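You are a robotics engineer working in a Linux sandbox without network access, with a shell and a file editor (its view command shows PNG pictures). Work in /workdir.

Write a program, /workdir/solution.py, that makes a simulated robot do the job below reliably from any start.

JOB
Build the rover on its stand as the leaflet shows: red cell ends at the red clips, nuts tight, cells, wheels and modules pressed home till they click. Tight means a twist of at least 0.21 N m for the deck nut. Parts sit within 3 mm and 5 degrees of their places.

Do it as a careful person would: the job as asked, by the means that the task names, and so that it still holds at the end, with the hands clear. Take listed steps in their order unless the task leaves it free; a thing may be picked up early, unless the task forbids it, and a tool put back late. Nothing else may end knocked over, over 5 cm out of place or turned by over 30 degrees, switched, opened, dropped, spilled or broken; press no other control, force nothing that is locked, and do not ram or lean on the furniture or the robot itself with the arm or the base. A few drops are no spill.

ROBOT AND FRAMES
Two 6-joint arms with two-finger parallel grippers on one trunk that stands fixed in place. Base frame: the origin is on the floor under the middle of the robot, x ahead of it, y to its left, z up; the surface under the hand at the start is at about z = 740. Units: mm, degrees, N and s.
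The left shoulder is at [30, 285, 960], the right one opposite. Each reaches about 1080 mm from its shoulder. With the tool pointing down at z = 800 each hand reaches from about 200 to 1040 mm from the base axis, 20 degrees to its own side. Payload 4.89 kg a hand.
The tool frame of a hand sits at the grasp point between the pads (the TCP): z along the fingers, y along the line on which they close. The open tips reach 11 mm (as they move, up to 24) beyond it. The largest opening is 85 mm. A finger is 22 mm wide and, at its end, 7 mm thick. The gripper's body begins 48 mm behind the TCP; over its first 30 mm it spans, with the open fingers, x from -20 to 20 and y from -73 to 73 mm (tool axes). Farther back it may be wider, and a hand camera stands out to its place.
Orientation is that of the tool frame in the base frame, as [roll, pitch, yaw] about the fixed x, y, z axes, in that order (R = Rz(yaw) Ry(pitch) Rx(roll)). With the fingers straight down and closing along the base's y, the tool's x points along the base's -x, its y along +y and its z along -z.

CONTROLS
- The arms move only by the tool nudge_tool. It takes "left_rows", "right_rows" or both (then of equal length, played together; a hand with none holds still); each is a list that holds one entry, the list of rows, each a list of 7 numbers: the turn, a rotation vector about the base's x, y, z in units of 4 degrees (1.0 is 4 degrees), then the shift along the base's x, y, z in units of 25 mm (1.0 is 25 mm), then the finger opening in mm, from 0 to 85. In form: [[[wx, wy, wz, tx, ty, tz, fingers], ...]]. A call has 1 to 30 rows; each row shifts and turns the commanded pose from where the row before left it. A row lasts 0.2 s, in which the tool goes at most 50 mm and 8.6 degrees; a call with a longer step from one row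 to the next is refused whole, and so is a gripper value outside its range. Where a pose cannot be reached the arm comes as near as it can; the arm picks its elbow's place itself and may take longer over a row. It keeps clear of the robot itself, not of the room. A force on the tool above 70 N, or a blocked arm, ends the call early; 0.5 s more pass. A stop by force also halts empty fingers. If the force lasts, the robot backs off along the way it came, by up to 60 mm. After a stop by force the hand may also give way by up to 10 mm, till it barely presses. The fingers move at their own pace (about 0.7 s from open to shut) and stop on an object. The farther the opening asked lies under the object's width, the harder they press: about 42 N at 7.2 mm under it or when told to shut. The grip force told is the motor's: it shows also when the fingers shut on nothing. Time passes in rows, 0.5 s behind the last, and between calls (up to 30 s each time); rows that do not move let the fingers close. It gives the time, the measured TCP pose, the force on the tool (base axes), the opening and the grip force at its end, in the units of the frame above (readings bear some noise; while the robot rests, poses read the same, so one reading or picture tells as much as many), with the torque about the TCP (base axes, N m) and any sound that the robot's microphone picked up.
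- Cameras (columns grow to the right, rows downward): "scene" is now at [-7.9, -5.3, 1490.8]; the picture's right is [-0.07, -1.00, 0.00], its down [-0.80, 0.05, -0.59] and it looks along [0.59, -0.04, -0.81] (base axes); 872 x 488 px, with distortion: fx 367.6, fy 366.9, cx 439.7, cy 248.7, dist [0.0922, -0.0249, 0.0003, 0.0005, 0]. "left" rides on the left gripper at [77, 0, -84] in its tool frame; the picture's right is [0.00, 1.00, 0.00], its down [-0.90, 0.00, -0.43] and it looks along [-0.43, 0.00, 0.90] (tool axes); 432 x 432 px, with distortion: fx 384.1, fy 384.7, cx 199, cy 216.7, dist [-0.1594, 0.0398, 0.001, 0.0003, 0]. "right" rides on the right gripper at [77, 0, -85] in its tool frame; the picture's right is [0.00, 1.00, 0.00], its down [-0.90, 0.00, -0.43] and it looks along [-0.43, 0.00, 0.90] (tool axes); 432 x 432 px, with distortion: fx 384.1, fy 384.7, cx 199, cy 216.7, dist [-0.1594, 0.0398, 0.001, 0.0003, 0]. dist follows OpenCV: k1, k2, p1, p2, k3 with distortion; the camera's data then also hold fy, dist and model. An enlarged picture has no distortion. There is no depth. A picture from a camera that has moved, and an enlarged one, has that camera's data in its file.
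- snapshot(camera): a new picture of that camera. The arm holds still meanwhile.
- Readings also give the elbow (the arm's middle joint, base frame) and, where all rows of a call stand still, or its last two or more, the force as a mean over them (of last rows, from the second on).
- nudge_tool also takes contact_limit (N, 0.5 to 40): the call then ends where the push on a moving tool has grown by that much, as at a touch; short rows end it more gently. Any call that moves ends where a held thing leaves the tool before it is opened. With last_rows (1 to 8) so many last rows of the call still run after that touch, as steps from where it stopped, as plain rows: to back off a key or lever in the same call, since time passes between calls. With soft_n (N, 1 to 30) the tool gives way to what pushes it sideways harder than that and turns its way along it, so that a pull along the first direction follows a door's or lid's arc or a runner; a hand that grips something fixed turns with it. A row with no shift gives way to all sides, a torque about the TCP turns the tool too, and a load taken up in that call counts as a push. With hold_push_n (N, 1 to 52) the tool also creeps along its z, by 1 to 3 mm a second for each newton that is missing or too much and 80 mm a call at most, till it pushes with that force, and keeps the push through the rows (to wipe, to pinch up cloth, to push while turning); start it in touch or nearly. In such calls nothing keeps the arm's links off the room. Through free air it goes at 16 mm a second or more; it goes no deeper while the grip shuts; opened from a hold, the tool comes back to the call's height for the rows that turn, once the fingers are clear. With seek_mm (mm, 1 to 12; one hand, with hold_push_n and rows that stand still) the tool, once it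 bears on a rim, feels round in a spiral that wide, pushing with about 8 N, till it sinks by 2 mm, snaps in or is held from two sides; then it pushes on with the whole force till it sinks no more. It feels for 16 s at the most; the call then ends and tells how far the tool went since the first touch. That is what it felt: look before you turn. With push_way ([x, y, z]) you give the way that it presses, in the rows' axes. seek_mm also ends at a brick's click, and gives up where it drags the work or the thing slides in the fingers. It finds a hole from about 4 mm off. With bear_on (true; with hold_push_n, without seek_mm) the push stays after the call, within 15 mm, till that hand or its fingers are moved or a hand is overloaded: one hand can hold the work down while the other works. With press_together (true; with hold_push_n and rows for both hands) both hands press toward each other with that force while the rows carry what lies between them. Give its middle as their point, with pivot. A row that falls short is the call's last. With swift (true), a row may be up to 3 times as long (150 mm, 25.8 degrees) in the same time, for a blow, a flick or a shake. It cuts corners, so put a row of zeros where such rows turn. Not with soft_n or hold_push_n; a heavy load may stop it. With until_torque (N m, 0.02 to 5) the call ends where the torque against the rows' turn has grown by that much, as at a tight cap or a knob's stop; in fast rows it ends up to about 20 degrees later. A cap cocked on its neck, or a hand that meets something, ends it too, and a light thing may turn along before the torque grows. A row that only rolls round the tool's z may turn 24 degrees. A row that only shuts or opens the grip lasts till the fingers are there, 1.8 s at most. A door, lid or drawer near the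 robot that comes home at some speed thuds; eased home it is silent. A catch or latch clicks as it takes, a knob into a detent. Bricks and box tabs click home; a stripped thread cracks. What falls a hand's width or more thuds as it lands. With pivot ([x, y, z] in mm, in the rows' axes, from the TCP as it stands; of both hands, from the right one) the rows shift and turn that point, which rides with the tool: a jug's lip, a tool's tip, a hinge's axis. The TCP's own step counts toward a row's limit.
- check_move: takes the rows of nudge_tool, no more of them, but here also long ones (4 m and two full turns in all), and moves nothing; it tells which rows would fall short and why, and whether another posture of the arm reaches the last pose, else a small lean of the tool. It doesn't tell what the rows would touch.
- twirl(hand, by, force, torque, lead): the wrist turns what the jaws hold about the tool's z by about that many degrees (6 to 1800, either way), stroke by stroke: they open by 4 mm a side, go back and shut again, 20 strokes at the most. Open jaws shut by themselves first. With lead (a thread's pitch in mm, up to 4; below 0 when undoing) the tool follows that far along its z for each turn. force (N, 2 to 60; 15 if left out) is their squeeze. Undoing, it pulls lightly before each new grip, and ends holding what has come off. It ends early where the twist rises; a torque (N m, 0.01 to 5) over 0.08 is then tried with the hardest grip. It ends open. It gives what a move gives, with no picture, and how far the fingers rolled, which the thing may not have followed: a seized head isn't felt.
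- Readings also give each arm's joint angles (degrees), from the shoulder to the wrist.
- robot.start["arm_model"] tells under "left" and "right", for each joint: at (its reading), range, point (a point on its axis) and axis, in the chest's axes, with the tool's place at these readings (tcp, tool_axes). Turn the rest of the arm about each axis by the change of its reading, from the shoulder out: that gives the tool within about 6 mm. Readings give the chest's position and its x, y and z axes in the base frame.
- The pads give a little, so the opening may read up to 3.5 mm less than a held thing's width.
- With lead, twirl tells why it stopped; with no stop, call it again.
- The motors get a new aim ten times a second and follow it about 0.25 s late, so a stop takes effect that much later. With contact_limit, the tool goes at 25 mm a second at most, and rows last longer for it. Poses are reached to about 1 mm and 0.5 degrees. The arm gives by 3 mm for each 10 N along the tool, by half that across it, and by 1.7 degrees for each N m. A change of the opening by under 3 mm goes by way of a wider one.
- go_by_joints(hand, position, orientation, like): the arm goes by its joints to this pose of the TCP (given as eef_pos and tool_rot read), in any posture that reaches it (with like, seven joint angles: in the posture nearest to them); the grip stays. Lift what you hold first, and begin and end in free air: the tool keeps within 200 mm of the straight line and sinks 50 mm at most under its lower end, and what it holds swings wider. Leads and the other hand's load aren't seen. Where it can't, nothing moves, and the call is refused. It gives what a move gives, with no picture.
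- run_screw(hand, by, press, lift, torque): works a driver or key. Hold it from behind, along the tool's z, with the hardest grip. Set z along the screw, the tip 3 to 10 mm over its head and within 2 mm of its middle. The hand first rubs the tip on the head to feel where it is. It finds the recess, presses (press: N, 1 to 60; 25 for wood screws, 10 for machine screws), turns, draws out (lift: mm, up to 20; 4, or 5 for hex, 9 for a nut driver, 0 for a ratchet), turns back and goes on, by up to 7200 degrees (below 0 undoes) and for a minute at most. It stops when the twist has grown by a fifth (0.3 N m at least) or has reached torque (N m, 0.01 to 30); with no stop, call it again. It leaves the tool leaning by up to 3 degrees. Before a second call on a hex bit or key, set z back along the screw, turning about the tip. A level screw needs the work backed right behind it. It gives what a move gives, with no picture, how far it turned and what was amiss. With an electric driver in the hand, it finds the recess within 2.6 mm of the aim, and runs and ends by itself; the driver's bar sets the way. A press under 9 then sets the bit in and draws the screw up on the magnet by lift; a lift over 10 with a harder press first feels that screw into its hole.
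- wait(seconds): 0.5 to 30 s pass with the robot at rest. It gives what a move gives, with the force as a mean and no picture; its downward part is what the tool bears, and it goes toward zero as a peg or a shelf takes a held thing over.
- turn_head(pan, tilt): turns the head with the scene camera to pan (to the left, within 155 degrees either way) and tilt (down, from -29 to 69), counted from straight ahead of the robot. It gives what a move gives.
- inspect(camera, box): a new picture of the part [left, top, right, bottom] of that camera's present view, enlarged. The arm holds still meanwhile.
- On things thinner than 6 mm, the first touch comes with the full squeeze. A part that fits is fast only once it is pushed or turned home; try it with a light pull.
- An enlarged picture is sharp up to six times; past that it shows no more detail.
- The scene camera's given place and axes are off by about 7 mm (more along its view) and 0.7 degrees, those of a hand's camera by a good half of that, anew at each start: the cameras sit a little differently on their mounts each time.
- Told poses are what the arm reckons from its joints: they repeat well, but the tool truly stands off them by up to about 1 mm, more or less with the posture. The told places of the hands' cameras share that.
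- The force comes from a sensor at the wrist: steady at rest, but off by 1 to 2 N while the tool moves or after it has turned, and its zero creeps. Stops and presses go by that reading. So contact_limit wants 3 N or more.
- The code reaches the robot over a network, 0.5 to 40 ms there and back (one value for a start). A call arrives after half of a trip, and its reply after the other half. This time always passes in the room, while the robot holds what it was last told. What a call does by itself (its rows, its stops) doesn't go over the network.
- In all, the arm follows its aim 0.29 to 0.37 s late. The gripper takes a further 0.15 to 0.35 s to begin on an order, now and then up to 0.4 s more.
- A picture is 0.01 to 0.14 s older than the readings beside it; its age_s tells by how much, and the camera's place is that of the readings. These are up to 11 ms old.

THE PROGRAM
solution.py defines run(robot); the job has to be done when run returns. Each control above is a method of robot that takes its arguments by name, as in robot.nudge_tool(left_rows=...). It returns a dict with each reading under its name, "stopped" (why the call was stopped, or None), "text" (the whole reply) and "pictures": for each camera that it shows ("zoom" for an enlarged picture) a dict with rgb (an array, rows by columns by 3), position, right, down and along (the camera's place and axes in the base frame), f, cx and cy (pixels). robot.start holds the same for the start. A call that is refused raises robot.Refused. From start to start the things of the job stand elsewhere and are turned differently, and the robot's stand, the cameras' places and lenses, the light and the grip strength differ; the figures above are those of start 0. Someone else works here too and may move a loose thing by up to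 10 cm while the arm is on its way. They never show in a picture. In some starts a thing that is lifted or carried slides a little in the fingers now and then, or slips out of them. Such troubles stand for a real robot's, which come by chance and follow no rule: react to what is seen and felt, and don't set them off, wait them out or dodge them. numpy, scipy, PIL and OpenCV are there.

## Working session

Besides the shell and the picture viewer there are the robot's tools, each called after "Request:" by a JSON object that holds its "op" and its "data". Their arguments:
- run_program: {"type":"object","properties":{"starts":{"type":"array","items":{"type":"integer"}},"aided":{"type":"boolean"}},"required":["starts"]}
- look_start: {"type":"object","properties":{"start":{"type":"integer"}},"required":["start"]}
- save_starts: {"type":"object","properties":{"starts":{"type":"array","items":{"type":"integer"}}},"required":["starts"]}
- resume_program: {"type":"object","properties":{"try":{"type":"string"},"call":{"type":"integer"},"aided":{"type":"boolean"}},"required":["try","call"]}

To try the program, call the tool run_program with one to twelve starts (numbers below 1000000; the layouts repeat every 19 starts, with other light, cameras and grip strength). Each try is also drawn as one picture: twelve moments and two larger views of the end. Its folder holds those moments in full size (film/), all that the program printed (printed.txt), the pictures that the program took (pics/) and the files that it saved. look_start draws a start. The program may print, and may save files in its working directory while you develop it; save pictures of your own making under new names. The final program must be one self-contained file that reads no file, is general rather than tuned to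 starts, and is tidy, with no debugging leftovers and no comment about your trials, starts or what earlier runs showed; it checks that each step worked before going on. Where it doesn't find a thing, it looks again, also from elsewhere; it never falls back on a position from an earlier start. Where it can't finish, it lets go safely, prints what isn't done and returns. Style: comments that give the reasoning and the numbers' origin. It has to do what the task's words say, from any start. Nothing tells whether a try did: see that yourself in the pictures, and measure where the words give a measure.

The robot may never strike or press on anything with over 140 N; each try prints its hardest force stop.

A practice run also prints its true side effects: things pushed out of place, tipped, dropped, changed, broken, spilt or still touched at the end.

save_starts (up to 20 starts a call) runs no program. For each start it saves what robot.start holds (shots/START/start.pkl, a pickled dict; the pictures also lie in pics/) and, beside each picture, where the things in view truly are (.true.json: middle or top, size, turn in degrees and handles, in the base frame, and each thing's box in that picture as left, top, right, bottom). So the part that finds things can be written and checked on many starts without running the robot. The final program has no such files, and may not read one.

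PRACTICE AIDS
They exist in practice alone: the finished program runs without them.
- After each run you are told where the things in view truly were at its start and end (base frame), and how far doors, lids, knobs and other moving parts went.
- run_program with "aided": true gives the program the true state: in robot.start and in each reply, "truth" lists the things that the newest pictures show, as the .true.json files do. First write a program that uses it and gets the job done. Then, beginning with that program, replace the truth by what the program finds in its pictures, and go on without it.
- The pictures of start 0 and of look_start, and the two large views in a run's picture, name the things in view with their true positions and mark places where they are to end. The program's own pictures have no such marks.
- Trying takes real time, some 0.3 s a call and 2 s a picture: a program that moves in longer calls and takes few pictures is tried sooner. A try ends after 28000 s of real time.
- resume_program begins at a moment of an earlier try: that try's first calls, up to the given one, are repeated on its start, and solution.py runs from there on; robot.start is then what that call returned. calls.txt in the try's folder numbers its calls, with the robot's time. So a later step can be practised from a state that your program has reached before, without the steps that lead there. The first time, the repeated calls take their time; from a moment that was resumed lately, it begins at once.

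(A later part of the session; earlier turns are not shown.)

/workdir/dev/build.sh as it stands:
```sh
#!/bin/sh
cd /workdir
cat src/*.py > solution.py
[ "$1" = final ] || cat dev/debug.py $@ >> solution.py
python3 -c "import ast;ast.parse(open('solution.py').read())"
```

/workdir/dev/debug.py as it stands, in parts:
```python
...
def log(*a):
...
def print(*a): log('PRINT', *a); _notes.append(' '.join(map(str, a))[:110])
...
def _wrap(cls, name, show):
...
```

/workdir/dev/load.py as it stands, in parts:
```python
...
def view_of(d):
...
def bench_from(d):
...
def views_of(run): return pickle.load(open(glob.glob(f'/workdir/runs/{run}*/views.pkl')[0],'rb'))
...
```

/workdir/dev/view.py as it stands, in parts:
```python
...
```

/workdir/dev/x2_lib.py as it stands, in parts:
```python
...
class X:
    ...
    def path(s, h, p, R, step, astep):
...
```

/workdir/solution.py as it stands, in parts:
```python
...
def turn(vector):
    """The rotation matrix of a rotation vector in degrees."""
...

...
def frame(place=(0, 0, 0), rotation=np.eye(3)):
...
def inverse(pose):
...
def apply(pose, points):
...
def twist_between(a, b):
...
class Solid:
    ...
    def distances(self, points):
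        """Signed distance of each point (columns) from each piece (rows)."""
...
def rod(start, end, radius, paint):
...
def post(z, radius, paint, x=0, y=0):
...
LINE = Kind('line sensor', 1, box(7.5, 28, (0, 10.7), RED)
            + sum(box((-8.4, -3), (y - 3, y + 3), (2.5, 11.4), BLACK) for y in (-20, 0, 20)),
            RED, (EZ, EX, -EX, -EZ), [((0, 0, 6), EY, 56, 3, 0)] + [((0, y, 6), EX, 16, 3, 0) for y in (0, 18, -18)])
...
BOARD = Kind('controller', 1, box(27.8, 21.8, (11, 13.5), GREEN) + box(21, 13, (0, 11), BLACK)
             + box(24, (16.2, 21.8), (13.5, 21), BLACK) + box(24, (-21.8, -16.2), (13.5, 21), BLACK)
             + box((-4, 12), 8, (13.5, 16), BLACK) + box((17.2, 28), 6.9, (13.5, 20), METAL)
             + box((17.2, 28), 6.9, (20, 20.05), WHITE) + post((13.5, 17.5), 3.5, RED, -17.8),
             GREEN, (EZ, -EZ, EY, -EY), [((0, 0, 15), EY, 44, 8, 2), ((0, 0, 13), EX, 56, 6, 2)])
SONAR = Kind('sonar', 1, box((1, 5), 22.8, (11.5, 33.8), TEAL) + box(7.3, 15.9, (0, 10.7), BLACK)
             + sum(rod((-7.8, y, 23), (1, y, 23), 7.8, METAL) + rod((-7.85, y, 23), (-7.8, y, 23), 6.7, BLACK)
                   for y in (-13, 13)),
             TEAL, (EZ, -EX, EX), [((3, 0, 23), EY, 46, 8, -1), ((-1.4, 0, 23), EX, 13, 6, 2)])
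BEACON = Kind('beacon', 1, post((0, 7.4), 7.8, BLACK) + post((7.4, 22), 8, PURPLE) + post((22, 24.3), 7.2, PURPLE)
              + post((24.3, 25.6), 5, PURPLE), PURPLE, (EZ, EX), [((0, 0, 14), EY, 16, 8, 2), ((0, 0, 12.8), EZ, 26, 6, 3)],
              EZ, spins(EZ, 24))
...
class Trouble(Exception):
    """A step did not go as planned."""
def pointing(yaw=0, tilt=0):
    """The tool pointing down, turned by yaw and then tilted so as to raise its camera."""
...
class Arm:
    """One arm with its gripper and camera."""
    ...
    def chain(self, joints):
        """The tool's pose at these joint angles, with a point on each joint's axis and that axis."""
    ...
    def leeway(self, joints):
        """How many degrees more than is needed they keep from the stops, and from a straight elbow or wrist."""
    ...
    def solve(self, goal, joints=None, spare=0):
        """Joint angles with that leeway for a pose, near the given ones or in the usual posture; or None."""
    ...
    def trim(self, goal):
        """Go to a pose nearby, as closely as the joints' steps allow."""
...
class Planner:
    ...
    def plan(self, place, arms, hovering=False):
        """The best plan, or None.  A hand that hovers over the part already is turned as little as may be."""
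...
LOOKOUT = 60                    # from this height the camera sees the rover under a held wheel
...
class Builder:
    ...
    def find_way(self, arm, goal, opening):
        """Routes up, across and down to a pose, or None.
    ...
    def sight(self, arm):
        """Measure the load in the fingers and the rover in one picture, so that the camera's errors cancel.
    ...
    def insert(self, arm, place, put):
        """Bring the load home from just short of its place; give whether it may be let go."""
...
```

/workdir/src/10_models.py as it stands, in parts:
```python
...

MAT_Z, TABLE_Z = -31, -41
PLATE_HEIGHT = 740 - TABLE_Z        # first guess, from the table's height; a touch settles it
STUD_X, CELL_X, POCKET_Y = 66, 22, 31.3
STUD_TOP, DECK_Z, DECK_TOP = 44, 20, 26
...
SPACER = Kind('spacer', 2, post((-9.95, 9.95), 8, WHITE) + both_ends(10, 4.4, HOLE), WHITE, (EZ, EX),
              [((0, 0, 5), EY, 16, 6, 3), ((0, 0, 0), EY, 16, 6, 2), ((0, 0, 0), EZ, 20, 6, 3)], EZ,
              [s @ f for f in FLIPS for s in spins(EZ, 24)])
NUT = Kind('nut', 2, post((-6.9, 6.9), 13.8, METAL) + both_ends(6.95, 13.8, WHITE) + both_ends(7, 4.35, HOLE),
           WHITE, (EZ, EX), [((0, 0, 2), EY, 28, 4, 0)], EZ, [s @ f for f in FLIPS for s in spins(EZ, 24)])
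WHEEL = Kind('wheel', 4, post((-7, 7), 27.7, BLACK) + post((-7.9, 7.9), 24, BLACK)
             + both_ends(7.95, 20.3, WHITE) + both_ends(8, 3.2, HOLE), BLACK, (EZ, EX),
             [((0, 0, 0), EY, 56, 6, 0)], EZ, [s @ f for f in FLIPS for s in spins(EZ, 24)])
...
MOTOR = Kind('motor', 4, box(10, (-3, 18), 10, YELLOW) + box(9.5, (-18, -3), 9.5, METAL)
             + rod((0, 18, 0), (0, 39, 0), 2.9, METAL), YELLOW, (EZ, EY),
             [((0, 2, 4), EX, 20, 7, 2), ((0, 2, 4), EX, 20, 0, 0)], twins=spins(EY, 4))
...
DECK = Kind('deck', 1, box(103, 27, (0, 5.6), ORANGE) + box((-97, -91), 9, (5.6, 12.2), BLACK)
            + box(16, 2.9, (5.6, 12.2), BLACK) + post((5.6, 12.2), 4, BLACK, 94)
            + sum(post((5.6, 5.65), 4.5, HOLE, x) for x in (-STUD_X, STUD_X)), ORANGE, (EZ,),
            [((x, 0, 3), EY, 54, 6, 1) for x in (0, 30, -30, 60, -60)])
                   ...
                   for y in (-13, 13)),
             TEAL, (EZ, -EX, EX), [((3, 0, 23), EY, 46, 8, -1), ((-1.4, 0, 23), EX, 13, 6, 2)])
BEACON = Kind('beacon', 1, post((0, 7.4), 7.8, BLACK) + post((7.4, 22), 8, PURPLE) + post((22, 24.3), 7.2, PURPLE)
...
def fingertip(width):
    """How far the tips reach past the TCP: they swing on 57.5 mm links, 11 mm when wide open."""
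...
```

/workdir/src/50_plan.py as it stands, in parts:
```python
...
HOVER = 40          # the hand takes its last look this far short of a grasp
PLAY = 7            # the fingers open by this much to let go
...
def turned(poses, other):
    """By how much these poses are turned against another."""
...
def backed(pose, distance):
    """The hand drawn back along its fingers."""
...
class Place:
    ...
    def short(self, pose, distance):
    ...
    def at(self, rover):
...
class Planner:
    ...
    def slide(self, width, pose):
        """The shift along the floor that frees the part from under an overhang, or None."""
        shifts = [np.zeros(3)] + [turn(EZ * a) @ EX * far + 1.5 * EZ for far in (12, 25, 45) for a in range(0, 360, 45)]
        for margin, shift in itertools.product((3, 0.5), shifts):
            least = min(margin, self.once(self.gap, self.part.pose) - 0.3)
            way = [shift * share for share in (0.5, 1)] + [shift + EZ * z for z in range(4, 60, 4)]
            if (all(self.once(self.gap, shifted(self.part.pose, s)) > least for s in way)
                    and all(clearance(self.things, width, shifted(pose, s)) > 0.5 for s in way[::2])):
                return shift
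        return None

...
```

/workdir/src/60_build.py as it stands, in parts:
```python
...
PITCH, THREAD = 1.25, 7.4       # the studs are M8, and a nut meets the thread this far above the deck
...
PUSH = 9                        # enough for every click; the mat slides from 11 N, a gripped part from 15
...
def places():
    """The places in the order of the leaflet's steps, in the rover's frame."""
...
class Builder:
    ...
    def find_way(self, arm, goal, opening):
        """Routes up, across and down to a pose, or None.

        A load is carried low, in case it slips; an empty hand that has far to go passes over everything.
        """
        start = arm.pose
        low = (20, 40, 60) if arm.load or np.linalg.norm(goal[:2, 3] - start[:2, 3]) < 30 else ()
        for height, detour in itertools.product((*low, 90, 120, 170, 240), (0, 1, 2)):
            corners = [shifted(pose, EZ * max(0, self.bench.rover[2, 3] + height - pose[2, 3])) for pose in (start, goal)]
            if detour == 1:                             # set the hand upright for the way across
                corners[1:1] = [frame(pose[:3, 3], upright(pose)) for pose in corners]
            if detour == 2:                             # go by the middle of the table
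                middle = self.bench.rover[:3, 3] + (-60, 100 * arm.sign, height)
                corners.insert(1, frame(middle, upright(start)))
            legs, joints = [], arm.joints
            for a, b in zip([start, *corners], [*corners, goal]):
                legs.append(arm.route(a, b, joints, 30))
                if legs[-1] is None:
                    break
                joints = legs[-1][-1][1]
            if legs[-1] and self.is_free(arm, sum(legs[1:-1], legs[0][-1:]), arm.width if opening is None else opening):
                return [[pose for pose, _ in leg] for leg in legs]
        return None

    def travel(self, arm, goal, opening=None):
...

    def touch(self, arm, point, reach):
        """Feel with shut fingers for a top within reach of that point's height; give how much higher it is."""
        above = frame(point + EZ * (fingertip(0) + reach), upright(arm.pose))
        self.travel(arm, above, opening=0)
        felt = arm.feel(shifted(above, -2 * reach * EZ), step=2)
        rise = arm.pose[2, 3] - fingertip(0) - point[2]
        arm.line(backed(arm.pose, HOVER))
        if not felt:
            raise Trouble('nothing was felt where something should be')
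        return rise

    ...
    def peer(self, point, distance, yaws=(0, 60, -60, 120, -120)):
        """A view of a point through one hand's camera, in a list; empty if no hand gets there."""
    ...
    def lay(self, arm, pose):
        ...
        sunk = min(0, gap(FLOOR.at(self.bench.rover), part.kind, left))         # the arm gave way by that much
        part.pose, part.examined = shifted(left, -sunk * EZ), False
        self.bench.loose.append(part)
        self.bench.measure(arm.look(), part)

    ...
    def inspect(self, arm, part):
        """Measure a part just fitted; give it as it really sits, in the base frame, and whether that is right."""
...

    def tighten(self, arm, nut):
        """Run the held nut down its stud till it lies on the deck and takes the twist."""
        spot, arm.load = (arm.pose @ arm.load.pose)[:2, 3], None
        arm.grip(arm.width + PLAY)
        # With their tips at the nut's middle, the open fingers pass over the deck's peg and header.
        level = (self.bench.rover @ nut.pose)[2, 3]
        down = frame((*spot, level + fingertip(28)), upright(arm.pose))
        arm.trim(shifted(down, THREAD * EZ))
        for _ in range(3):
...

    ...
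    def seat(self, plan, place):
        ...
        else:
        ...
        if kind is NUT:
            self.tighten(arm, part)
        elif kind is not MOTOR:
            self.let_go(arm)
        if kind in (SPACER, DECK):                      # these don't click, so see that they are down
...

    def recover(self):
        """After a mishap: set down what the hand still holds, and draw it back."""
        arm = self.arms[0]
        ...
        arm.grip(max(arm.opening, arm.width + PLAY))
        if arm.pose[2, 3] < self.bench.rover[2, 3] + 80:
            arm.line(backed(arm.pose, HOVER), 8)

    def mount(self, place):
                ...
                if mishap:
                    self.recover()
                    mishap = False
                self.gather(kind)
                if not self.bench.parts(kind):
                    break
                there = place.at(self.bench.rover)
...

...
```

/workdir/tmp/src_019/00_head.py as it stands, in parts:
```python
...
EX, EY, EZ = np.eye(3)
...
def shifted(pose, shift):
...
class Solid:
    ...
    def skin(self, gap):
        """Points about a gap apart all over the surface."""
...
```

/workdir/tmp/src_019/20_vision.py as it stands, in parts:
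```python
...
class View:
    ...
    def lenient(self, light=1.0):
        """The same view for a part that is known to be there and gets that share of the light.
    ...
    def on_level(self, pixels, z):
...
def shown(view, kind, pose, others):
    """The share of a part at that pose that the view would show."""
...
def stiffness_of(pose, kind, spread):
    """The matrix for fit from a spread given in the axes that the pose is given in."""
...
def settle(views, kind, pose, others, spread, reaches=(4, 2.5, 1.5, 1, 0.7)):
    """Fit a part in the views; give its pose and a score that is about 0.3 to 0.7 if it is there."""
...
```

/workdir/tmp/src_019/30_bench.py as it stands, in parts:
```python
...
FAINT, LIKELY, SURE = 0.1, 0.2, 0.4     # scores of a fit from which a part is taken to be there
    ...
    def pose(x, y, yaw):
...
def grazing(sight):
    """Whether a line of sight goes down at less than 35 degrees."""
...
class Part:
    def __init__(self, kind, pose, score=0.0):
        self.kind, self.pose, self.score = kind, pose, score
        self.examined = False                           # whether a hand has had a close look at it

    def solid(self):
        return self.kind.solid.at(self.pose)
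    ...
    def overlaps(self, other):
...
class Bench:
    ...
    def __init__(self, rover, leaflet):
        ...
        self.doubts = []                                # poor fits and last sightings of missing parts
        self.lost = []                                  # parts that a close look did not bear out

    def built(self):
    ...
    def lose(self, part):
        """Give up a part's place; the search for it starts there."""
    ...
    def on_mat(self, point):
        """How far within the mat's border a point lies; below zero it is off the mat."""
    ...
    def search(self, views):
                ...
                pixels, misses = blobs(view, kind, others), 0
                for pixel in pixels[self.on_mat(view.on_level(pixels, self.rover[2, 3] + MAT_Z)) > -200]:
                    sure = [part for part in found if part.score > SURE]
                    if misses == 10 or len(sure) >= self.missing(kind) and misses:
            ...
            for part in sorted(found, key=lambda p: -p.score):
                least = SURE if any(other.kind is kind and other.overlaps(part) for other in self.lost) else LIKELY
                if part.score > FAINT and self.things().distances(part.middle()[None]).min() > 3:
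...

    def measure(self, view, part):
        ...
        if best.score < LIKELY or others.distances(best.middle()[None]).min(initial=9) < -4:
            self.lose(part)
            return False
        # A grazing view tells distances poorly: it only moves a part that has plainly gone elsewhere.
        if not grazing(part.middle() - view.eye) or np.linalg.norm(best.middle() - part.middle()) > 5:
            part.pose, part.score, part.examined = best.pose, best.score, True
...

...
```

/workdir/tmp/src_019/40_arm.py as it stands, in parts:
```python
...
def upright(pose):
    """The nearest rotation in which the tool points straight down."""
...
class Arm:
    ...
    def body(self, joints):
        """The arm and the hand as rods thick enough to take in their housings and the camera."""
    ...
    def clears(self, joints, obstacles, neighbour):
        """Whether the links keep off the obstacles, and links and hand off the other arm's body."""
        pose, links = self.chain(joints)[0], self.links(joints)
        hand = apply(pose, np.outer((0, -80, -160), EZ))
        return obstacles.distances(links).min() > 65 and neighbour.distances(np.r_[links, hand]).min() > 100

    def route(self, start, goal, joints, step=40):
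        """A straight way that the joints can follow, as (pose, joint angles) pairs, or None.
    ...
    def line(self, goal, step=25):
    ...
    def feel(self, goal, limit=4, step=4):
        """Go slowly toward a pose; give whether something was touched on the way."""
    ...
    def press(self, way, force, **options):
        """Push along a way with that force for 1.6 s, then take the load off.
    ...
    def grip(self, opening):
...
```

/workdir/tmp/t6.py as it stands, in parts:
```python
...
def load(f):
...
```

Request:
{"op": "resume_program", "data": {"try": "025_start5", "call": 2, "aided": true}}

```text
start 5: the program ran to its end; ended at 6 s after 40 calls; force stops 0; side effects: none; picture: runs/026_start5/film.png
truly, at the start (base frame, mm): gear motor middle [350.0, 63.0, 760.0], turned 90.0 degrees; gear motor middle [350.0, -262.0, 760.0], turned 90.0 degrees; gear motor middle [405.0, 63.0, 760.0], turned 90.0 degrees; gear motor middle [405.0, -262.0, 760.0], turned 90.0 degrees; deck spacer middle [254.0, -146.0, 750.0], turned -159.0 degrees; deck spacer middle [389.0, -191.0, 760.0], turned -119.0 degrees; top deck middle [585.0, -370.0, 765.0], turned 0.0 degrees; rover wheel middle [370.0, 175.0, 758.0], turned -90.0 degrees; rover wheel middle [345.0, -353.0, 758.0], turned -101.0 degrees; rover wheel middle [370.0, 265.0, 758.0], turned -90.0 degrees; rover wheel middle [370.0, -465.0, 758.0], turned -90.0 degrees; battery cell middle [607.0, 135.0, 759.0], turned -134.0 degrees; deck nut middle [479.0, -218.0, 757.0], turned -113.0 degrees; battery cell middle [520.0, -11.0, 759.0], turned -44.0 degrees; deck nut middle [428.0, -324.0, 757.0], turned -94.0 degrees; controller board middle [478.0, 111.0, 760.0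], turned -113.0 degrees
truly, at the end (base frame, mm): gear motor middle [350.0, 63.0, 760.0], turned 90.0 degrees; gear motor middle [350.0, -262.0, 760.0], turned 90.0 degrees; gear motor middle [405.0, 63.0, 760.0], turned 90.0 degrees; gear motor middle [405.0, -262.0, 760.0], turned 90.0 degrees; deck spacer middle [254.0, -146.0, 750.0], turned -159.0 degrees; deck spacer middle [389.0, -191.0, 760.0], turned -119.0 degrees; top deck middle [585.0, -370.0, 765.0], turned 0.0 degrees; rover wheel middle [370.0, 175.0, 758.0], turned -90.0 degrees; rover wheel middle [345.0, -353.0, 758.0], turned -101.0 degrees; rover wheel middle [370.0, 265.0, 758.0], turned -90.0 degrees; rover wheel middle [370.0, -465.0, 758.0], turned -90.0 degrees; battery cell middle [607.0, 135.0, 759.0], turned -134.0 degrees; deck nut middle [479.0, -218.0, 757.0], turned -113.0 degrees; battery cell middle [520.0, -11.0, 759.0], turned -44.0 degrees; deck nut middle [428.0, -324.0, 757.0], turned -94.0 degrees; controller board middle [478.0, 111.0, 760.0], turned -113.0 degrees
800 0 0 -100 (170, "the arm would meet the robot's body")
800 0 0 0 (170, "the arm would meet the robot's body")
800 0 0 130 (170, "the arm would meet the robot's body")
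800 0 0 260 (260, "the arm would meet the robot's body")
800 0 0 400 (320, "the arm would meet the robot's body")
800 0 25 -100 (170, "the arm would meet the robot's body")
800 0 25 0 (170, "the arm would meet the robot's body")
800 0 25 130 (170, "the arm would meet the robot's body")
800 0 25 260 (170, "the arm would meet the robot's body")
800 0 25 400 (200, "the arm would meet the robot's body")
800 -90 0 -100 (215, "the arm would meet the robot's body")
800 -90 0 0 (215, "the arm would meet the robot's body")
800 -90 0 130 (215, "the arm would meet the robot's body")
800 -90 0 260 (260, "the arm would meet the robot's body")
800 -90 0 400 (320, "the arm would meet the robot's body")
800 170 0 -100 (440, 'joint 6 at its end (1 is at the shoulder')
800 170 0 0 (440, 'joint 6 at its end (1 is at the shoulder')
800 170 0 130 (440, 'joint 6 at its end (1 is at the shoulder')
800 170 0 260 (260, 'joint 6 at its end (1 is at the shoulder')
800 170 0 400 (305, "the arm would meet the robot's body")
950 0 0 -100 every row is in reach
950 0 0 0 (35, "the arm would meet the robot's body")
950 0 0 130 every row is in reach
950 0 0 260 (140, "the arm would meet the robot's body")
950 0 0 400 (230, "the arm would meet the robot's body")
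950 0 25 -100 every row is in reach
950 0 25 0 every row is in reach
950 0 25 130 every row is in reach
950 0 25 260 (125, "the arm would meet the robot's body")
950 0 25 400 (200, "the arm would meet the robot's body")
950 -90 0 -100 every row is in reach
950 -90 0 0 every row is in reach
950 -90 0 130 every row is in reach
950 -90 0 260 (185, "the arm would meet the robot's body")
950 -90 0 400 (245, "the arm would meet the robot's body")
950 170 0 -100 (440, 'joint 6 at its end (1 is at the shoulder')
950 170 0 0 (440, 'joint 6 at its end (1 is at the shoulder')
950 170 0 130 (440, 'joint 6 at its end (1 is at the shoulder')
950 170 0 260 (260, 'joint 6 at its end (1 is at the shoulder')
950 170 0 400 (245, "the arm would meet the robot's body")
```

```bash
cd /workdir; cp tmp/final_019.py solution.py; cat > tmp/t_body.py <<'E'
import sys; sys.path.insert(0,'/workdir/dev')
from load import *
S=pickle.load(open('shots/5/start.pkl','rb'))
class R: start=S
arm=Arm(R,'left',dict(S))
print(arm.points.round(), arm.range)
for x,y,z,yaw,tilt in ((260,260,800,0,0),(320,400,800,0,0),(305,400,800,170,0),(200,400,800,0,25),(170,260,800,0,25),(170,130,800,0,0),(140,260,950,0,0),(230,400,950,0,0),(200,400,950,0,25),(185,260,950,-90,0),(245,400,950,-90,0),(215,0,800,-90,0),(35,0,950,0,0)):
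    j=arm.solve(frame((x+7,y,z),pointing(yaw,tilt)),None,-99)
    if j is None: print(x,y,z,None); continue
    P=arm.chain(j)[1]
    up=rod(P[1],P[2],1,HAND); base=post((700,P[1][2]),1,HAND,*P[0][:2])
    print((x,y,z,yaw,tilt),'leeway',round(arm.leeway(j)),'elbow',j[2].round(),'wrist pts to base',base.distances(P[3:6]).round()[0],'to upper',up.distances(P[3:6]).round()[0], 'hand to base', base.distances(apply(frame((x+7,y,z),pointing(yaw,tilt)),[(0,0,0),(0,0,-160),(98,0,-100)])).round()[0])
E
python3 tmp/t_body.py; cat dev/t_fake.py; cat tmp/t_ups2.py
```

```text
[[  60.  420.  960.]
 [   6.  293.  960.]
 [ 156.  372. 1371.]
 [ 514.  220. 1325.]
 [ 465.  103. 1325.]
 [ 557.   64. 1225.]] [[-170.  170.]
 [ -95.  112.]
 [   2.  164.]
 [ -66.  273.]
 [-170.  170.]
 [-175.  175.]]
(260, 260, 800, 0, 0) leeway -2 elbow 159.0 wrist pts to base [149. 200. 261.] to upper [174. 137. 225.] hand to base [261. 261. 193.]
(320, 400, 800, 0, 0) leeway -2 elbow 159.0 wrist pts to base [155. 204. 267.] to upper [178. 143. 232.] hand to base [267. 267. 169.]
(305, 400, 800, 170, 0) leeway -4 elbow 161.0 wrist pts to base [140. 193. 252.] to upper [168. 129. 214.] hand to base [252. 252. 350.]
(200, 400, 800, 0, 25) leeway -2 elbow 159.0 wrist pts to base [153. 203. 207.] to upper [177. 141. 177.] hand to base [148. 215. 102.]
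(170, 260, 800, 0, 25) leeway 2 elbow 155.0 wrist pts to base [176. 221. 237.] to upper [193. 163. 195.] hand to base [197. 243. 174.]
(170, 130, 800, 0, 0) leeway 5 elbow 152.0 wrist pts to base [199. 240. 312.] to upper [209. 184. 282.] hand to base [312. 312. 290.]
(140, 260, 950, 0, 0) leeway 10 elbow 147.0 wrist pts to base [233. 268. 224.] to upper [233. 213. 180.] hand to base [181. 235. 183.]
(230, 400, 950, 0, 0) leeway 10 elbow 147.0 wrist pts to base [233. 268. 221.] to upper [232. 212. 175.] hand to base [177. 232. 121.]
(200, 400, 950, 0, 25) leeway 16 elbow 141.0 wrist pts to base [274. 305. 239.] to upper [262. 248. 211.] hand to base [148. 254. 159.]
(185, 260, 950, -90, 0) leeway 11 elbow 146.0 wrist pts to base [239. 274. 245.] to upper [237. 218. 205.] hand to base [207. 255. 171.]
(245, 400, 950, -90, 0) leeway 10 elbow 147.0 wrist pts to base [235. 270. 233.] to upper [234. 215. 191.] hand to base [192. 244. 225.]
(215, 0, 800, -90, 0) leeway 26 elbow 131.0 wrist pts to base [339. 364. 449.] to upper [304. 298. 419.] hand to base [449. 449. 360.]
(35, 0, 950, 0, 0) leeway 32 elbow 125.0 wrist pts to base [377. 400. 440.] to upper [327. 324. 409.] hand to base [419. 445. 444.]
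# kinematic dry run of the whole build on true/surveyed layouts: python3 dev/t_fake.py starts...
exec(open('/workdir/dev/load.py').read())
import os
NAME={'deck spacer':SPACER,'battery cell':CELL,'gear motor':MOTOR,'top deck':DECK,'deck nut':NUT,'rover wheel':WHEEL,'controller board':BOARD}
class R:
    Refused=KeyError
def play(self,poses,**o):
    j=self.joints
    for p in poses:
        j2=self.solve(p,j,-3)
        if j2 is None: print('  !! unreachable',self.side,fmt(p)); break
        j=j2
    R.t+=len(poses)*.2+.5
    r=self.readings; s=self.side; p=poses[-1]
    r[s+'_eef_pos']=p[:3,3]; r[s+'_tool_rot']=Rotation.from_matrix(p[:3,:3]).as_euler('xyz',degrees=True); r[s+'_joint angles']=np.insert(j,2,0)
    r[s+'_width']=self.opening+10 if (self.load or sys._getframe(2).f_code.co_name=='take' and self.opening==R.w-10) else self.opening
    self.aim=p
    if 'hold_push_n' in o: self.clicked=True
Arm.play=play; Arm.look=lambda s:None; Arm.call=lambda s,*a,**k:{'stopped':'twist'}
Bench.measure=lambda s,v,p:True; Bench.search=lambda s,v:None
Builder.sight=lambda s,a:s.bench.rover; Builder.touch=lambda s,a,p,r:0; Builder.inspect=lambda s,a,p:(p,True); Builder.hunt=lambda *a:None; Builder.examine=lambda *a:True
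Builder.sink_motor=lambda s,a,pl,put:a.line(put) or True
_take=Builder.take
def take(s,P):
    R.w=P.width; yaw=lambda T: round(np.degrees(np.arctan2(-T[1,0], -T[0,0])))
    if V or P.cost>9+P.place.slant/5 or P.place.travel==12: print(f'  {P.part.kind.name}{" RELAY"*(P.place.travel==12)} cost {P.cost:.1f} {P.arm.side} w{P.width} o{P.opening} lean {lean(P.pick):.0f}/{lean(P.put):.0f} yaw {yaw(P.pick)}/{yaw(P.put)} slide {P.slide.round(0)} at {apply(inverse(s.bench.rover),P.part.middle()).round()} tip {P.part.tipped():.0f}')
    return _take(s,P)
Builder.take=take
V='-v' in sys.argv
def layout(s):
    f=sorted(glob.glob(f'/workdir/benches/{s%19}.pkl'))
    if f: return bench_from(pickle.load(open(f[0],'rb')))
    T=json.load(open(glob.glob(f'/workdir/shots/{s}/pics/*scene*.true.json')[0])); T=T if isinstance(T,list) else T['things']
    o=np.array([t['centre'] for t in T if 'motor' in t['name']]).mean(0)+(107.5,0,21)
    b=Bench(frame(o),frame((200,0,TABLE_Z),turn(EY*30)))
    for t in T:
        k=NAME.get(t['name'])
        if k:
            c=np.array(t['centre']); yaw={CELL:t['yaw']+90,MOTOR:0 if c[1]<o[1] else 180,DECK:t['yaw']+90,BOARD:t['yaw']+90}.get(k,0)
            b.loose.append(Part(k,k.resting(EZ,yaw,np.r_[c[:2],max(740,t['foot_top_z'][0])])))
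    for k,x,y in((LINE,40,-130),(SONAR,0,300),(BEACON,-30,-330)): b.loose.append(Part(k,k.resting(EZ,40,o+(x,y,MAT_Z))))
    return b
def dry(s,b=None):
    r=R(); r.start=pickle.load(open(f'/workdir/shots/{s}/start.pkl','rb')); R.t=0; R.w=0; B=Builder(r); t=time.time()
    def prepare():
        B.raise_hands(); B.bench=b or layout(s)
        for arm in B.arms:
            arm.aside = frame((350, B.bench.rover[1, 3] + arm.sign * 500, 1050), pointing()); arm.parked = arm.body(arm.solve(arm.aside))
    B.prepare=prepare; print('start',s); B.build(); print(f'  sim {R.t:.0f}s cpu {time.time()-t:.0f}s'); return B
if __name__=='__main__':
    for s in sys.argv[1:]:
        if s!='-v': dry(int(s))
def setup(s):
    r=R(); r.start=pickle.load(open(f'/workdir/shots/{s}/start.pkl','rb')); R.t=0; R.w=0; B=Builder(r); B.raise_hands(); B.bench=layout(s)
    for arm in B.arms:
        arm.aside = frame((350, B.bench.rover[1, 3] + arm.sign * 500, 1050), pointing()); arm.parked = arm.body(arm.solve(arm.aside))
    return B
import sys, io, contextlib
args=sys.argv[1:]; sys.argv=['x']; __name__='lib'
exec(open('/workdir/dev/t_fake.py').read())
V=True
rng=np.random.default_rng(int(args[0]))
CASES=[(LINE,EX),(LINE,-EX),(LINE,-EZ),(SONAR,EX),(SONAR,-EX),(BEACON,EX),(NUT,EX),(BOARD,-EZ),(BOARD,EY),(SPACER,EX)]
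for rep in range(int(args[1])):
    for kind,up in CASES:
        s=int(rng.choice([0,1,3,4,5,6,8,9,10,11,12,14,17]))
        B=setup(s); P=places(); k=[i for i,p in enumerate(P) if p.kind is kind][0]
        B.bench.fitted=[Part(p.kind,p.pose) for p in P[:k]]
        for p in B.bench.fitted+[Part(kind,None)]:
            q=B.bench.parts(p.kind)
            if q: B.bench.loose.remove(q[0])
        if kind in (NUT,SPACER): B.bench.loose=[p for p in B.bench.loose if p.kind is not kind]
        while True:
            at=np.array([rng.uniform(-180,140),rng.uniform(-260,260),MAT_Z]); yaw=rng.uniform(0,360)
            pose=kind.resting(up,yaw,B.bench.rover[:3,3]+at)
            if gap(B.bench.things(),kind,pose)>3 and gap(FLOOR.at(B.bench.rover),kind,pose)>-0.5: break
        g=gap(B.bench.things(),kind,pose)
        B.bench.loose.append(Part(kind,pose)); t=time.time(); out=io.StringIO()
        with contextlib.redirect_stdout(out):
            try: B.mount(P[k]); ok=True
            except Trouble as e: ok=False
        print('OK  ' if ok else 'FAIL',kind.name,up,'start',s,at.round(),round(yaw),'gap %.0f'%g,'relays',out.getvalue().count('RELAY'),'%.0fs'%(time.time()-t),flush=True)
        if not ok: print(''.join(sorted(set(out.getvalue().splitlines(True)))),end='')
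```

```bash
cd /workdir; cp -r src tmp/src_025; python3 - <<'E'
def sub(f,a,b):
    s=open(f).read(); assert s.count(a)==1,(f,a,s.count(a)); open(f,'w').write(s.replace(a,b))
M,B,A,P,U='src/10_models.py','src/30_bench.py','src/40_arm.py','src/50_plan.py','src/60_build.py'
sub(M,"MAT_Z, TABLE_Z = -31, -41\n","MAT_Z, TABLE_Z = -31, -41\nTABLE_EDGE = -260                   # the table ends 60 mm in front of the mat\n")
sub(M,"((3, 0, 23), EY, 46, 8, -1)","((3, 0, 23), EY, 46, 8, -4)")
# bench
sub(B,"""        self.examined = False                           # whether a hand has had a close look at it
""","""        self.examined = False                           # whether a hand has had a close look at it
        self.way_out = None                             # the shift that frees it, if it hangs on a stud or a shaft
""")
sub(B,"""        self.lost = []                                  # parts that a close look did not bear out
""","""        self.lost = []                                  # parts that have slipped or gone
        self.refuted = []                               # those of them that a close look did not bear out
""")
sub(B,"""                for pixel in pixels[self.on_mat(view.on_level(pixels, self.rover[2, 3] + MAT_Z)) > -200]:
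""","""                spots = view.on_level(pixels, self.rover[2, 3] + MAT_Z)
                for pixel in pixels[(self.on_mat(spots) > -200) & (spots[:, 0] > self.rover[0, 3] + TABLE_EDGE - 30)]:
""")
sub(B,"other.overlaps(part) for other in self.lost) else LIKELY","other.overlaps(part) for other in self.refuted) else LIKELY")
sub(B,"""            self.lose(part)
            return False
""","""            self.lose(part)
            self.refuted.append(part)
            return False
""")
# arm
sub(A,'''        """Whether the links keep off the obstacles, and links and hand off the other arm's body."""
''','''        """Whether the links keep off the obstacles, and links and hand off the other arm's body.

        Within 210 mm of the shoulder's upright axis the hand would meet its own arm.
        """
''')
sub(A,"""        return obstacles.distances(links).min() > 65 and neighbour.distances(np.r_[links, hand]).min() > 100
""","""        return (obstacles.distances(links).min() > 65 and neighbour.distances(np.r_[links, hand]).min() > 100
                and np.linalg.norm(pose[:2, 3] - self.points[0, :2]) > 210)
""")
# plan
sub(P,'''        """The shift along the floor that frees the part from under an overhang, or None."""
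''','''        """The shift along the floor that frees the part from under an overhang, or None."""
        if self.part.way_out is not None:
            return self.part.way_out
''')
# build
sub(U,"""        A load is carried low, in case it slips; an empty hand that has far to go passes over everything.
""","""        A load is carried low, in case it slips; an empty hand that has far to go passes over everything if it can.
""")
sub(U,"""        start = arm.pose
        low = (20, 40, 60) if arm.load or np.linalg.norm(goal[:2, 3] - start[:2, 3]) < 30 else ()
        for height, detour in itertools.product((*low, 90, 120, 170, 240), (0, 1, 2)):
""","""        start, low, high = arm.pose, (20, 40, 60), (90, 120, 170, 240)
        far = not arm.load and np.linalg.norm(goal[:2, 3] - start[:2, 3]) > 30
        for height, detour in itertools.product(high + low[::-1] if far else low + high, (0, 1, 2)):
""")
sub(U,'''    def touch(self, arm, point, reach):
        """Feel with shut fingers for a top within reach of that point's height; give how much higher it is."""
''','''    def touch(self, arm, point, reach, push=0):
        """Feel with shut fingers for a top within reach of that point's height, and push it; give how much higher it is."""
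''')
sub(U,"""        felt = arm.feel(shifted(above, -2 * reach * EZ), step=2)
""","""        felt = arm.feel(shifted(above, -2 * reach * EZ), step=2)
        if felt and push:
            arm.press(-EZ, push)
""")
sub(U,"""        part.pose, part.examined = shifted(left, -sunk * EZ), False
""","""        part.pose, part.examined, part.way_out = shifted(left, -sunk * EZ), False, None
""")
sub(U,'''    def tighten(self, arm, nut):
        """Run the held nut down its stud till it lies on the deck and takes the twist."""
        spot, arm.load = (arm.pose @ arm.load.pose)[:2, 3], None
        arm.grip(arm.width + PLAY)
''','''    def tighten(self, arm, nut, spot):
        """With the fingers open round a nut at that spot, run it down till it lies on the deck and takes the twist."""
''')
sub(U,"""            self.tighten(arm, part)
        elif kind is not MOTOR:
""","""            spot, arm.load = (arm.pose @ arm.load.pose)[:2, 3], None
            arm.grip(arm.width + PLAY)
            self.tighten(arm, part, spot)
        elif kind is not MOTOR:
""")
sub(U,'''    def recover(self):
''','''    def fallen_in(self, place):
        """Look whether a part that was just lost near its place has fallen into it; give that part, or None."""
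        kind, middle, built = place.kind, apply(place.pose, place.kind.middle), self.bench.built().at(self.bench.rover)
        near = any(part.kind is kind and np.linalg.norm((part.middle() - middle)[:2]) < 40
                   for part in self.bench.lost[self.sought:])
        views = [view.lenient() for view in self.peer(middle, 170, (60, -60, 0))] if near else []
        if not views:
            return None
        spread = stiffness_of(place.pose, kind, (5, 5, 5, 2, 2, 2))
        best = max((Part(kind, *settle(views, kind, place.short(place.pose, back), built, spread, (5, 4, 2.5, 1.5, 1, 0.7)))
                    for back in (0, 7, 14)), key=lambda part: part.score)
        in_line = np.linalg.norm(np.cross(best.middle() - middle, place.way)) < 4 and turned(best.pose, place.pose) < 12
        return best if best.score > LIKELY and in_line else None

    def finish_fallen(self, place):
        """Fit a part that has fallen into its place right there; give whether that was so and has worked.

        It may have clicked in or caught its thread, and lifting it would then lift the rover.
        """
        kind, there, part = place.kind, place.at(self.bench.rover), Part(place.kind, place.pose)
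        fallen, arm = self.fallen_in(there), self.arms[0]
        if not fallen:
            return False
        if kind in (SPACER, DECK):
            home = self.inspect(arm, part)[1]
        elif kind is WHEEL:                             # no fall pushes it up its shaft
            home = False
        else:
            # Before its click a part stands 5 mm or more above its place.
            top = kind.skin[np.linalg.norm((kind.skin - kind.middle)[:, :2], axis=1) < 8, 2].max()
            point = apply(there.pose, (*kind.middle[:2], top))
            home = self.touch(arm, point, 20, 0 if place.catch else PUSH + 3) < (place.catch if kind is NUT else 2.2)
        if not home:
            fallen.way_out, fallen.examined = there.short(there.pose, place.travel)[:3, 3] - fallen.pose[:3, 3], True
            self.bench.loose.append(fallen)
            return False
        if kind is NUT:
            self.travel(arm, frame(there.pose[:3, 3] + EZ * (THREAD + fingertip(28)), upright(arm.pose)), opening=40)
            self.tighten(arm, part, there.pose[:2, 3])
        self.bench.fitted.append(part)
        return True

    def recover(self):
''')
sub(U,"""        if arm.pose[2, 3] < self.bench.rover[2, 3] + 80:
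            arm.line(backed(arm.pose, HOVER), 8)
""","""        if arm.pose[2, 3] < self.bench.rover[2, 3] + 80 and arm.route(arm.pose, backed(arm.pose, HOVER), arm.joints):
            arm.line(backed(arm.pose, HOVER), 8)
""")
sub(U,"""                    self.recover()
                    mishap = False
""","""                    self.recover()
                    mishap = False
                    if self.finish_fallen(place):
                        return
""")
E
cat > tmp/t_in.py <<'E'
# scores of the "has fallen in" test on saved hand views: filled places (should be found) and the next empty place (should not)
import sys; sys.path.insert(0,'/workdir/dev')
from load import *
P=places()
for run in sys.argv[1:]:
    V=views_of(run)
    for k,d in enumerate(V):
        if 'tool' not in d or d.get('load') or not d['before'] or k<14: continue
        b=bench_from(d); v=view_of(d); n=len(b.fitted); allf=b.fitted
        for idx,lab in ((n-1,'FILLED'),(n,'EMPTY')):
            if not 0<=idx<len(P) or (lab=='EMPTY' and d['tag']=='inspect'): 
                if d['tag']!='inspect' or idx!=n or idx>=len(P): continue
                lab='FILLED'
            b.fitted=allf[:idx]; pl=P[idx].at(b.rover); kind=pl.kind; mid=apply(pl.pose,kind.middle); built=b.built().at(b.rover)
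            if np.linalg.norm(mid-v.eye)>300 or shown(v,kind,pl.pose,built)<.5 or grazing(mid-v.eye): continue
            spread=stiffness_of(pl.pose,kind,(5,5,5,2,2,2))
            best=max((Part(kind,*settle([v.lenient()],kind,pl.short(pl.pose,back),built,spread,(5,4,2.5,1.5,1,.7))) for back in (0,7,14)),key=lambda p:p.score)
            off=best.middle()-mid; ac=np.linalg.norm(np.cross(off,pl.way)); t=turned(best.pose,pl.pose)
            print(lab,kind.name.replace(' ','_'),run,k,d['tag'],'%.2f'%best.score,'across %.1f along %.1f turned %.0f dist %.0f'%(ac,-off@pl.way,t,np.linalg.norm(mid-v.eye)),'IN' if best.score>LIKELY and ac<4 and t<12 else 'no',flush=True)
E
export OMP_NUM_THREADS=1; nproc; (for r in 025_start1 025_start12 025_start8 025_start36 025_start35 025_start5 018_start93 018_start54; do python3 tmp/t_in.py $r > tmp/in_$r.txt 2>&1 & done; wait); cat tmp/in_*.txt | awk '{k=$1" "$2; n[k]++; if($NF=="IN") y[k]++} END{for(k in n) print k, y[k]+0"/"n[k]}' | sort; grep -h "^EMPTY" tmp/in_*.txt | sort -k6 -r | head -24; grep -h "^FILLED.* no$" tmp/in_*.txt | grep -v start36 | head -40
```

```text
1
EMPTY beacon 0/2
EMPTY cell 0/3
EMPTY controller 3/9
EMPTY deck 3/3
EMPTY line_sensor 0/2
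EMPTY motor 8/37
EMPTY nut 5/5
EMPTY spacer 0/6
FILLED cell 7/7
FILLED controller 2/2
FILLED deck 12/12
FILLED line_sensor 1/1
FILLED motor 12/13
FILLED spacer 14/20
FILLED wheel 2/9
EMPTY deck 025_start35 78 take 0.70 across 0.6 along 0.8 turned 1 dist 159 IN
EMPTY motor 025_start8 36 take 0.64 across 2.7 along 6.3 turned 12 dist 184 no
EMPTY motor 025_start8 35 peer 0.62 across 3.7 along 2.1 turned 12 dist 184 IN
EMPTY motor 025_start12 38 take 0.62 across 1.1 along -0.3 turned 2 dist 177 IN
EMPTY motor 025_start1 38 take 0.62 across 1.1 along -0.3 turned 2 dist 177 IN
EMPTY motor 025_start12 37 peer 0.60 across 1.2 along 0.1 turned 2 dist 299 IN
EMPTY motor 025_start1 37 peer 0.60 across 1.2 along 0.1 turned 2 dist 299 IN
EMPTY deck 025_start35 77 peer 0.60 across 0.7 along 0.4 turned 0 dist 189 IN
EMPTY nut 025_start8 111 take 0.59 across 2.1 along 4.3 turned 5 dist 177 IN
EMPTY nut 025_start8 109 take 0.59 across 1.0 along 6.7 turned 4 dist 171 IN
EMPTY motor 025_start8 65 take 0.58 across 3.3 along 2.7 turned 31 dist 129 no
EMPTY nut 025_start8 77 take 0.58 across 1.3 along 6.7 turned 2 dist 171 IN
EMPTY nut 025_start8 110 take 0.57 across 1.2 along 7.2 turned 3 dist 178 IN
EMPTY nut 025_start35 85 take 0.56 across 2.5 along 4.5 turned 4 dist 162 IN
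EMPTY motor 025_start12 45 take 0.55 across 2.1 along 2.3 turned 21 dist 178 no
EMPTY motor 025_start1 45 take 0.55 across 2.1 along 2.3 turned 21 dist 178 no
EMPTY motor 025_start35 48 take 0.53 across 1.2 along 0.0 turned 22 dist 178 no
EMPTY controller 025_start36 79 peer 0.52 across 2.5 along -0.5 turned 0 dist 300 IN
EMPTY controller 025_start36 82 take 0.52 across 0.9 along -0.0 turned 0 dist 174 IN
EMPTY controller 025_start8 126 take 0.52 across 0.6 along -0.2 turned 0 dist 172 IN
EMPTY deck 025_start35 75 peer 0.49 across 1.3 along 1.6 turned 1 dist 240 IN
EMPTY motor 025_start35 47 peer 0.42 across 1.4 along 5.6 turned 17 dist 219 no
EMPTY motor 025_start35 46 peer 0.39 across 0.5 along 0.4 turned 6 dist 276 IN
EMPTY motor 025_start12 42 take 0.34 across 4.9 along 7.9 turned 9 dist 186 no
FILLED spacer 018_start54 18 inspect 0.09 across 0.3 along 13.7 turned 0 dist 255 no
FILLED spacer 025_start1 23 inspect 0.16 across 0.9 along 13.1 turned 1 dist 260 no
FILLED spacer 025_start12 23 inspect 0.16 across 0.9 along 13.1 turned 1 dist 260 no
FILLED spacer 025_start35 21 inspect 0.45 across 2.2 along 0.2 turned 14 dist 176 no
FILLED wheel 025_start5 101 lay 0.01 across 0.2 along 12.9 turned 4 dist 149 no
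FILLED wheel 025_start5 102 take 0.00 across 1.1 along 14.5 turned 3 dist 159 no
FILLED spacer 025_start8 20 inspect 0.13 across 2.0 along 11.7 turned 2 dist 265 no
FILLED wheel 025_start8 136 peer 0.00 across 0.4 along -0.8 turned 2 dist 251 no
FILLED wheel 025_start8 144 peer 0.01 across 0.4 along -0.8 turned 2 dist 249 no
FILLED wheel 025_start8 165 peer 0.00 across 0.0 along 14.0 turned 0 dist 297 no
FILLED wheel 025_start8 166 peer 0.00 across 0.0 along 0.0 turned 0 dist 209 no
```

```bash
cd /workdir; for r in runs/025_*; do grep -h " end$" $r/printed.txt; done; grep -h "^EMPTY" tmp/in_*.txt | sort -k6 -r | sed -n 25,32p
sed -i 's/place.way)) < 4 and turned(best.pose, place.pose) < 12/place.way)) < 4 and turned(best.pose, place.pose) < 20/' src/60_build.py
export OMP_NUM_THREADS=1; time python3 tmp/t_ups2.py 3 1 2>&1 | cut -c1-170 | tail -20
```

```text
[1258 2303s c630] end
[1456 2564s c707] end
[394 899s c152] end
[1075 2142s c545] end
[1476 2517s c706] end
[1607 2902s c803] end
[1368 2487s c695] end
[1868 3275s c892] end
EMPTY motor 025_start1 42 take 0.34 across 4.9 along 7.9 turned 9 dist 186 no
EMPTY motor 025_start12 43 take 0.30 across 3.5 along 1.1 turned 6 dist 182 IN
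EMPTY motor 025_start1 43 take 0.30 across 3.5 along 1.1 turned 6 dist 182 IN
EMPTY motor 025_start12 44 take 0.19 across 3.3 along 12.5 turned 5 dist 178 no
EMPTY motor 025_start1 44 take 0.19 across 3.3 along 12.5 turned 5 dist 178 no
EMPTY motor 025_start8 64 take 0.18 across 3.8 along 12.3 turned 9 dist 178 no
EMPTY motor 025_start8 66 take 0.16 across 1.9 along -0.0 turned 7 dist 176 no
EMPTY motor 025_start5 50 take 0.11 across 0.8 along 7.0 turned 5 dist 176 no
OK   line sensor [1. 0. 0.] start 12 [-89.  77. -31.] 251 gap 13 relays 1 6s
OK   line sensor [-1. -0. -0.] start 1 [-85. -97. -31.] 321 gap 16 relays 1 24s
OK   line sensor [-0. -0. -1.] start 10 [-29. 142. -31.] 11 gap 29 relays 2 12s
OK   sonar [1. 0. 0.] start 9 [  22. -105.  -31.] 267 gap 19 relays 2 14s
OK   sonar [-1. -0. -0.] start 4 [  99. -117.  -31.] 202 gap 28 relays 1 10s
OK   beacon [1. 0. 0.] start 11 [-122.  128.  -31.] 271 gap 50 relays 2 7s
OK   nut [1. 0. 0.] start 5 [ 115. -153.  -31.] 306 gap 50 relays 2 6s
OK   controller [-0. -0. -1.] start 9 [-153. -159.  -31.] 77 gap 50 relays 4 22s
OK   controller [0. 1. 0.] start 10 [ 92. 242. -31.] 255 gap 50 relays 1 5s
OK   spacer [1. 0. 0.] start 14 [  9.  88. -31.] 241 gap 14 relays 0 7s
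real	1m55.187s
user	1m49.961s
sys	0m0.363s
```

```bash
cd /workdir; export OMP_NUM_THREADS=1; sed -i 's/Builder.touch=lambda s,a,p,r:0/Builder.touch=lambda s,*a:0/' dev/t_fake.py; ls shots | tr '\n' ' '; time python3 dev/t_fake.py 0 1 2 3 4 5 6 7 8 9 10 11 12 13 14 15 16 17 18 2>&1 | grep -v "fitted at" | grep -E "start|built|Giving|!!|Error|Trace|:" | tr '\n' ' ' | cut -c1-1500
```

```text
0 1 10 11 12 13 14 15 16 17 18 2 3 4 5 6 7 8 9 
Still running in the background as job /tmp/bash_jobs.1000/6f5df13c3ecf (pid 20537).
```

```bash
cd /workdir; cat > dev/drops2.py <<'E'

# dev: staged drops over the place; twirl only for nuts that have fallen in
_seat, _staged, _rng, _fell = Builder.seat, set(), [], []
def _dropping(self, plan, place):
    if not _rng: _rng.append(np.random.default_rng(int(abs(self.bench.rover[1, 3]) * 1000 + self.bench.rover[0, 3] * 77)))
    rng, kind, arm = _rng[0], place.kind, plan.arm
    share = {SONAR: 1, LINE: .8, WHEEL: 0.25, MOTOR: 0.1, DECK: 0.4, BOARD: 0.8, BEACON: 0.7, NUT: .4}.get(kind, 0.35)
    first = id(place) not in _staged; _staged.add(id(place))
    if first and rng.random() < share:
        start = plan.place.short(plan.put, place.travel); how = 'over'
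        if kind is SONAR and rng.random() < .5:
            how = 'tipped'; self.travel(arm, shifted(arm.pose, 45 * EZ))
            for a in rng.permutation([55, -55]):
                goal = frame(arm.pose[:3, 3] + 10 * EZ, arm.pose[:3, :3] @ turn(EY * a))
                if self.find_way(arm, goal, None):
                    self.travel(arm, goal); break
        else:
            self.travel(arm, shifted(start, EZ * LOOKOUT * (kind is WHEEL)))
            if rng.random() < .6:
                how = 'sighted'; rover = self.sight(arm)
                there, put = place.at(rover), rover @ place.pose @ plan.turn @ inverse(arm.load.pose)
                arm.trim(there.short(put, place.travel - 2))
                if kind is WHEEL: arm.feel(there.short(put, 6), step=1.2)
        at = apply(inverse(self.bench.rover), apply(arm.pose @ arm.load.pose, kind.middle)).round()
        opening = arm.opening; arm.grip(arm.width + 9)
        arm.line(backed(arm.pose, 25), 8); arm.grip(opening); arm.load.pose = inverse(arm.pose) @ backed(arm.pose, -25) @ arm.load.pose
        raise Trouble(f'STAGED DROP at {at} {how}')
    return _seat(self, plan, place)
Builder.seat = _dropping
_tighten = Builder.tighten
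def _lazy(self, arm, nut, spot):
    if sys._getframe(1).f_code.co_name == 'finish_fallen': return _tighten(self, arm, nut, spot)
    arm.line(backed(arm.pose, HOVER), 8)
Builder.tighten = _lazy
def _fi(self, a, r, pre):
    if r: log(f'  v{len(_views)-1} fallen_in', r[0] and (round(r[0].score, 2), twist_between(a[0].pose, r[0].pose).round(1)))
_wrap(Builder, 'fallen_in', _fi)
E
sh dev/build.sh dev/drops2.py; cat /tmp/bash_jobs.1000/6f5df13c3ecf/stdout; python3 -m pyflakes solution.py 2>&1 | head
```

```text
0 1 10 11 12 13 14 15 16 17 18 2 3 4 5 6 7 8 9 python3.13: No module named pyflakes
```

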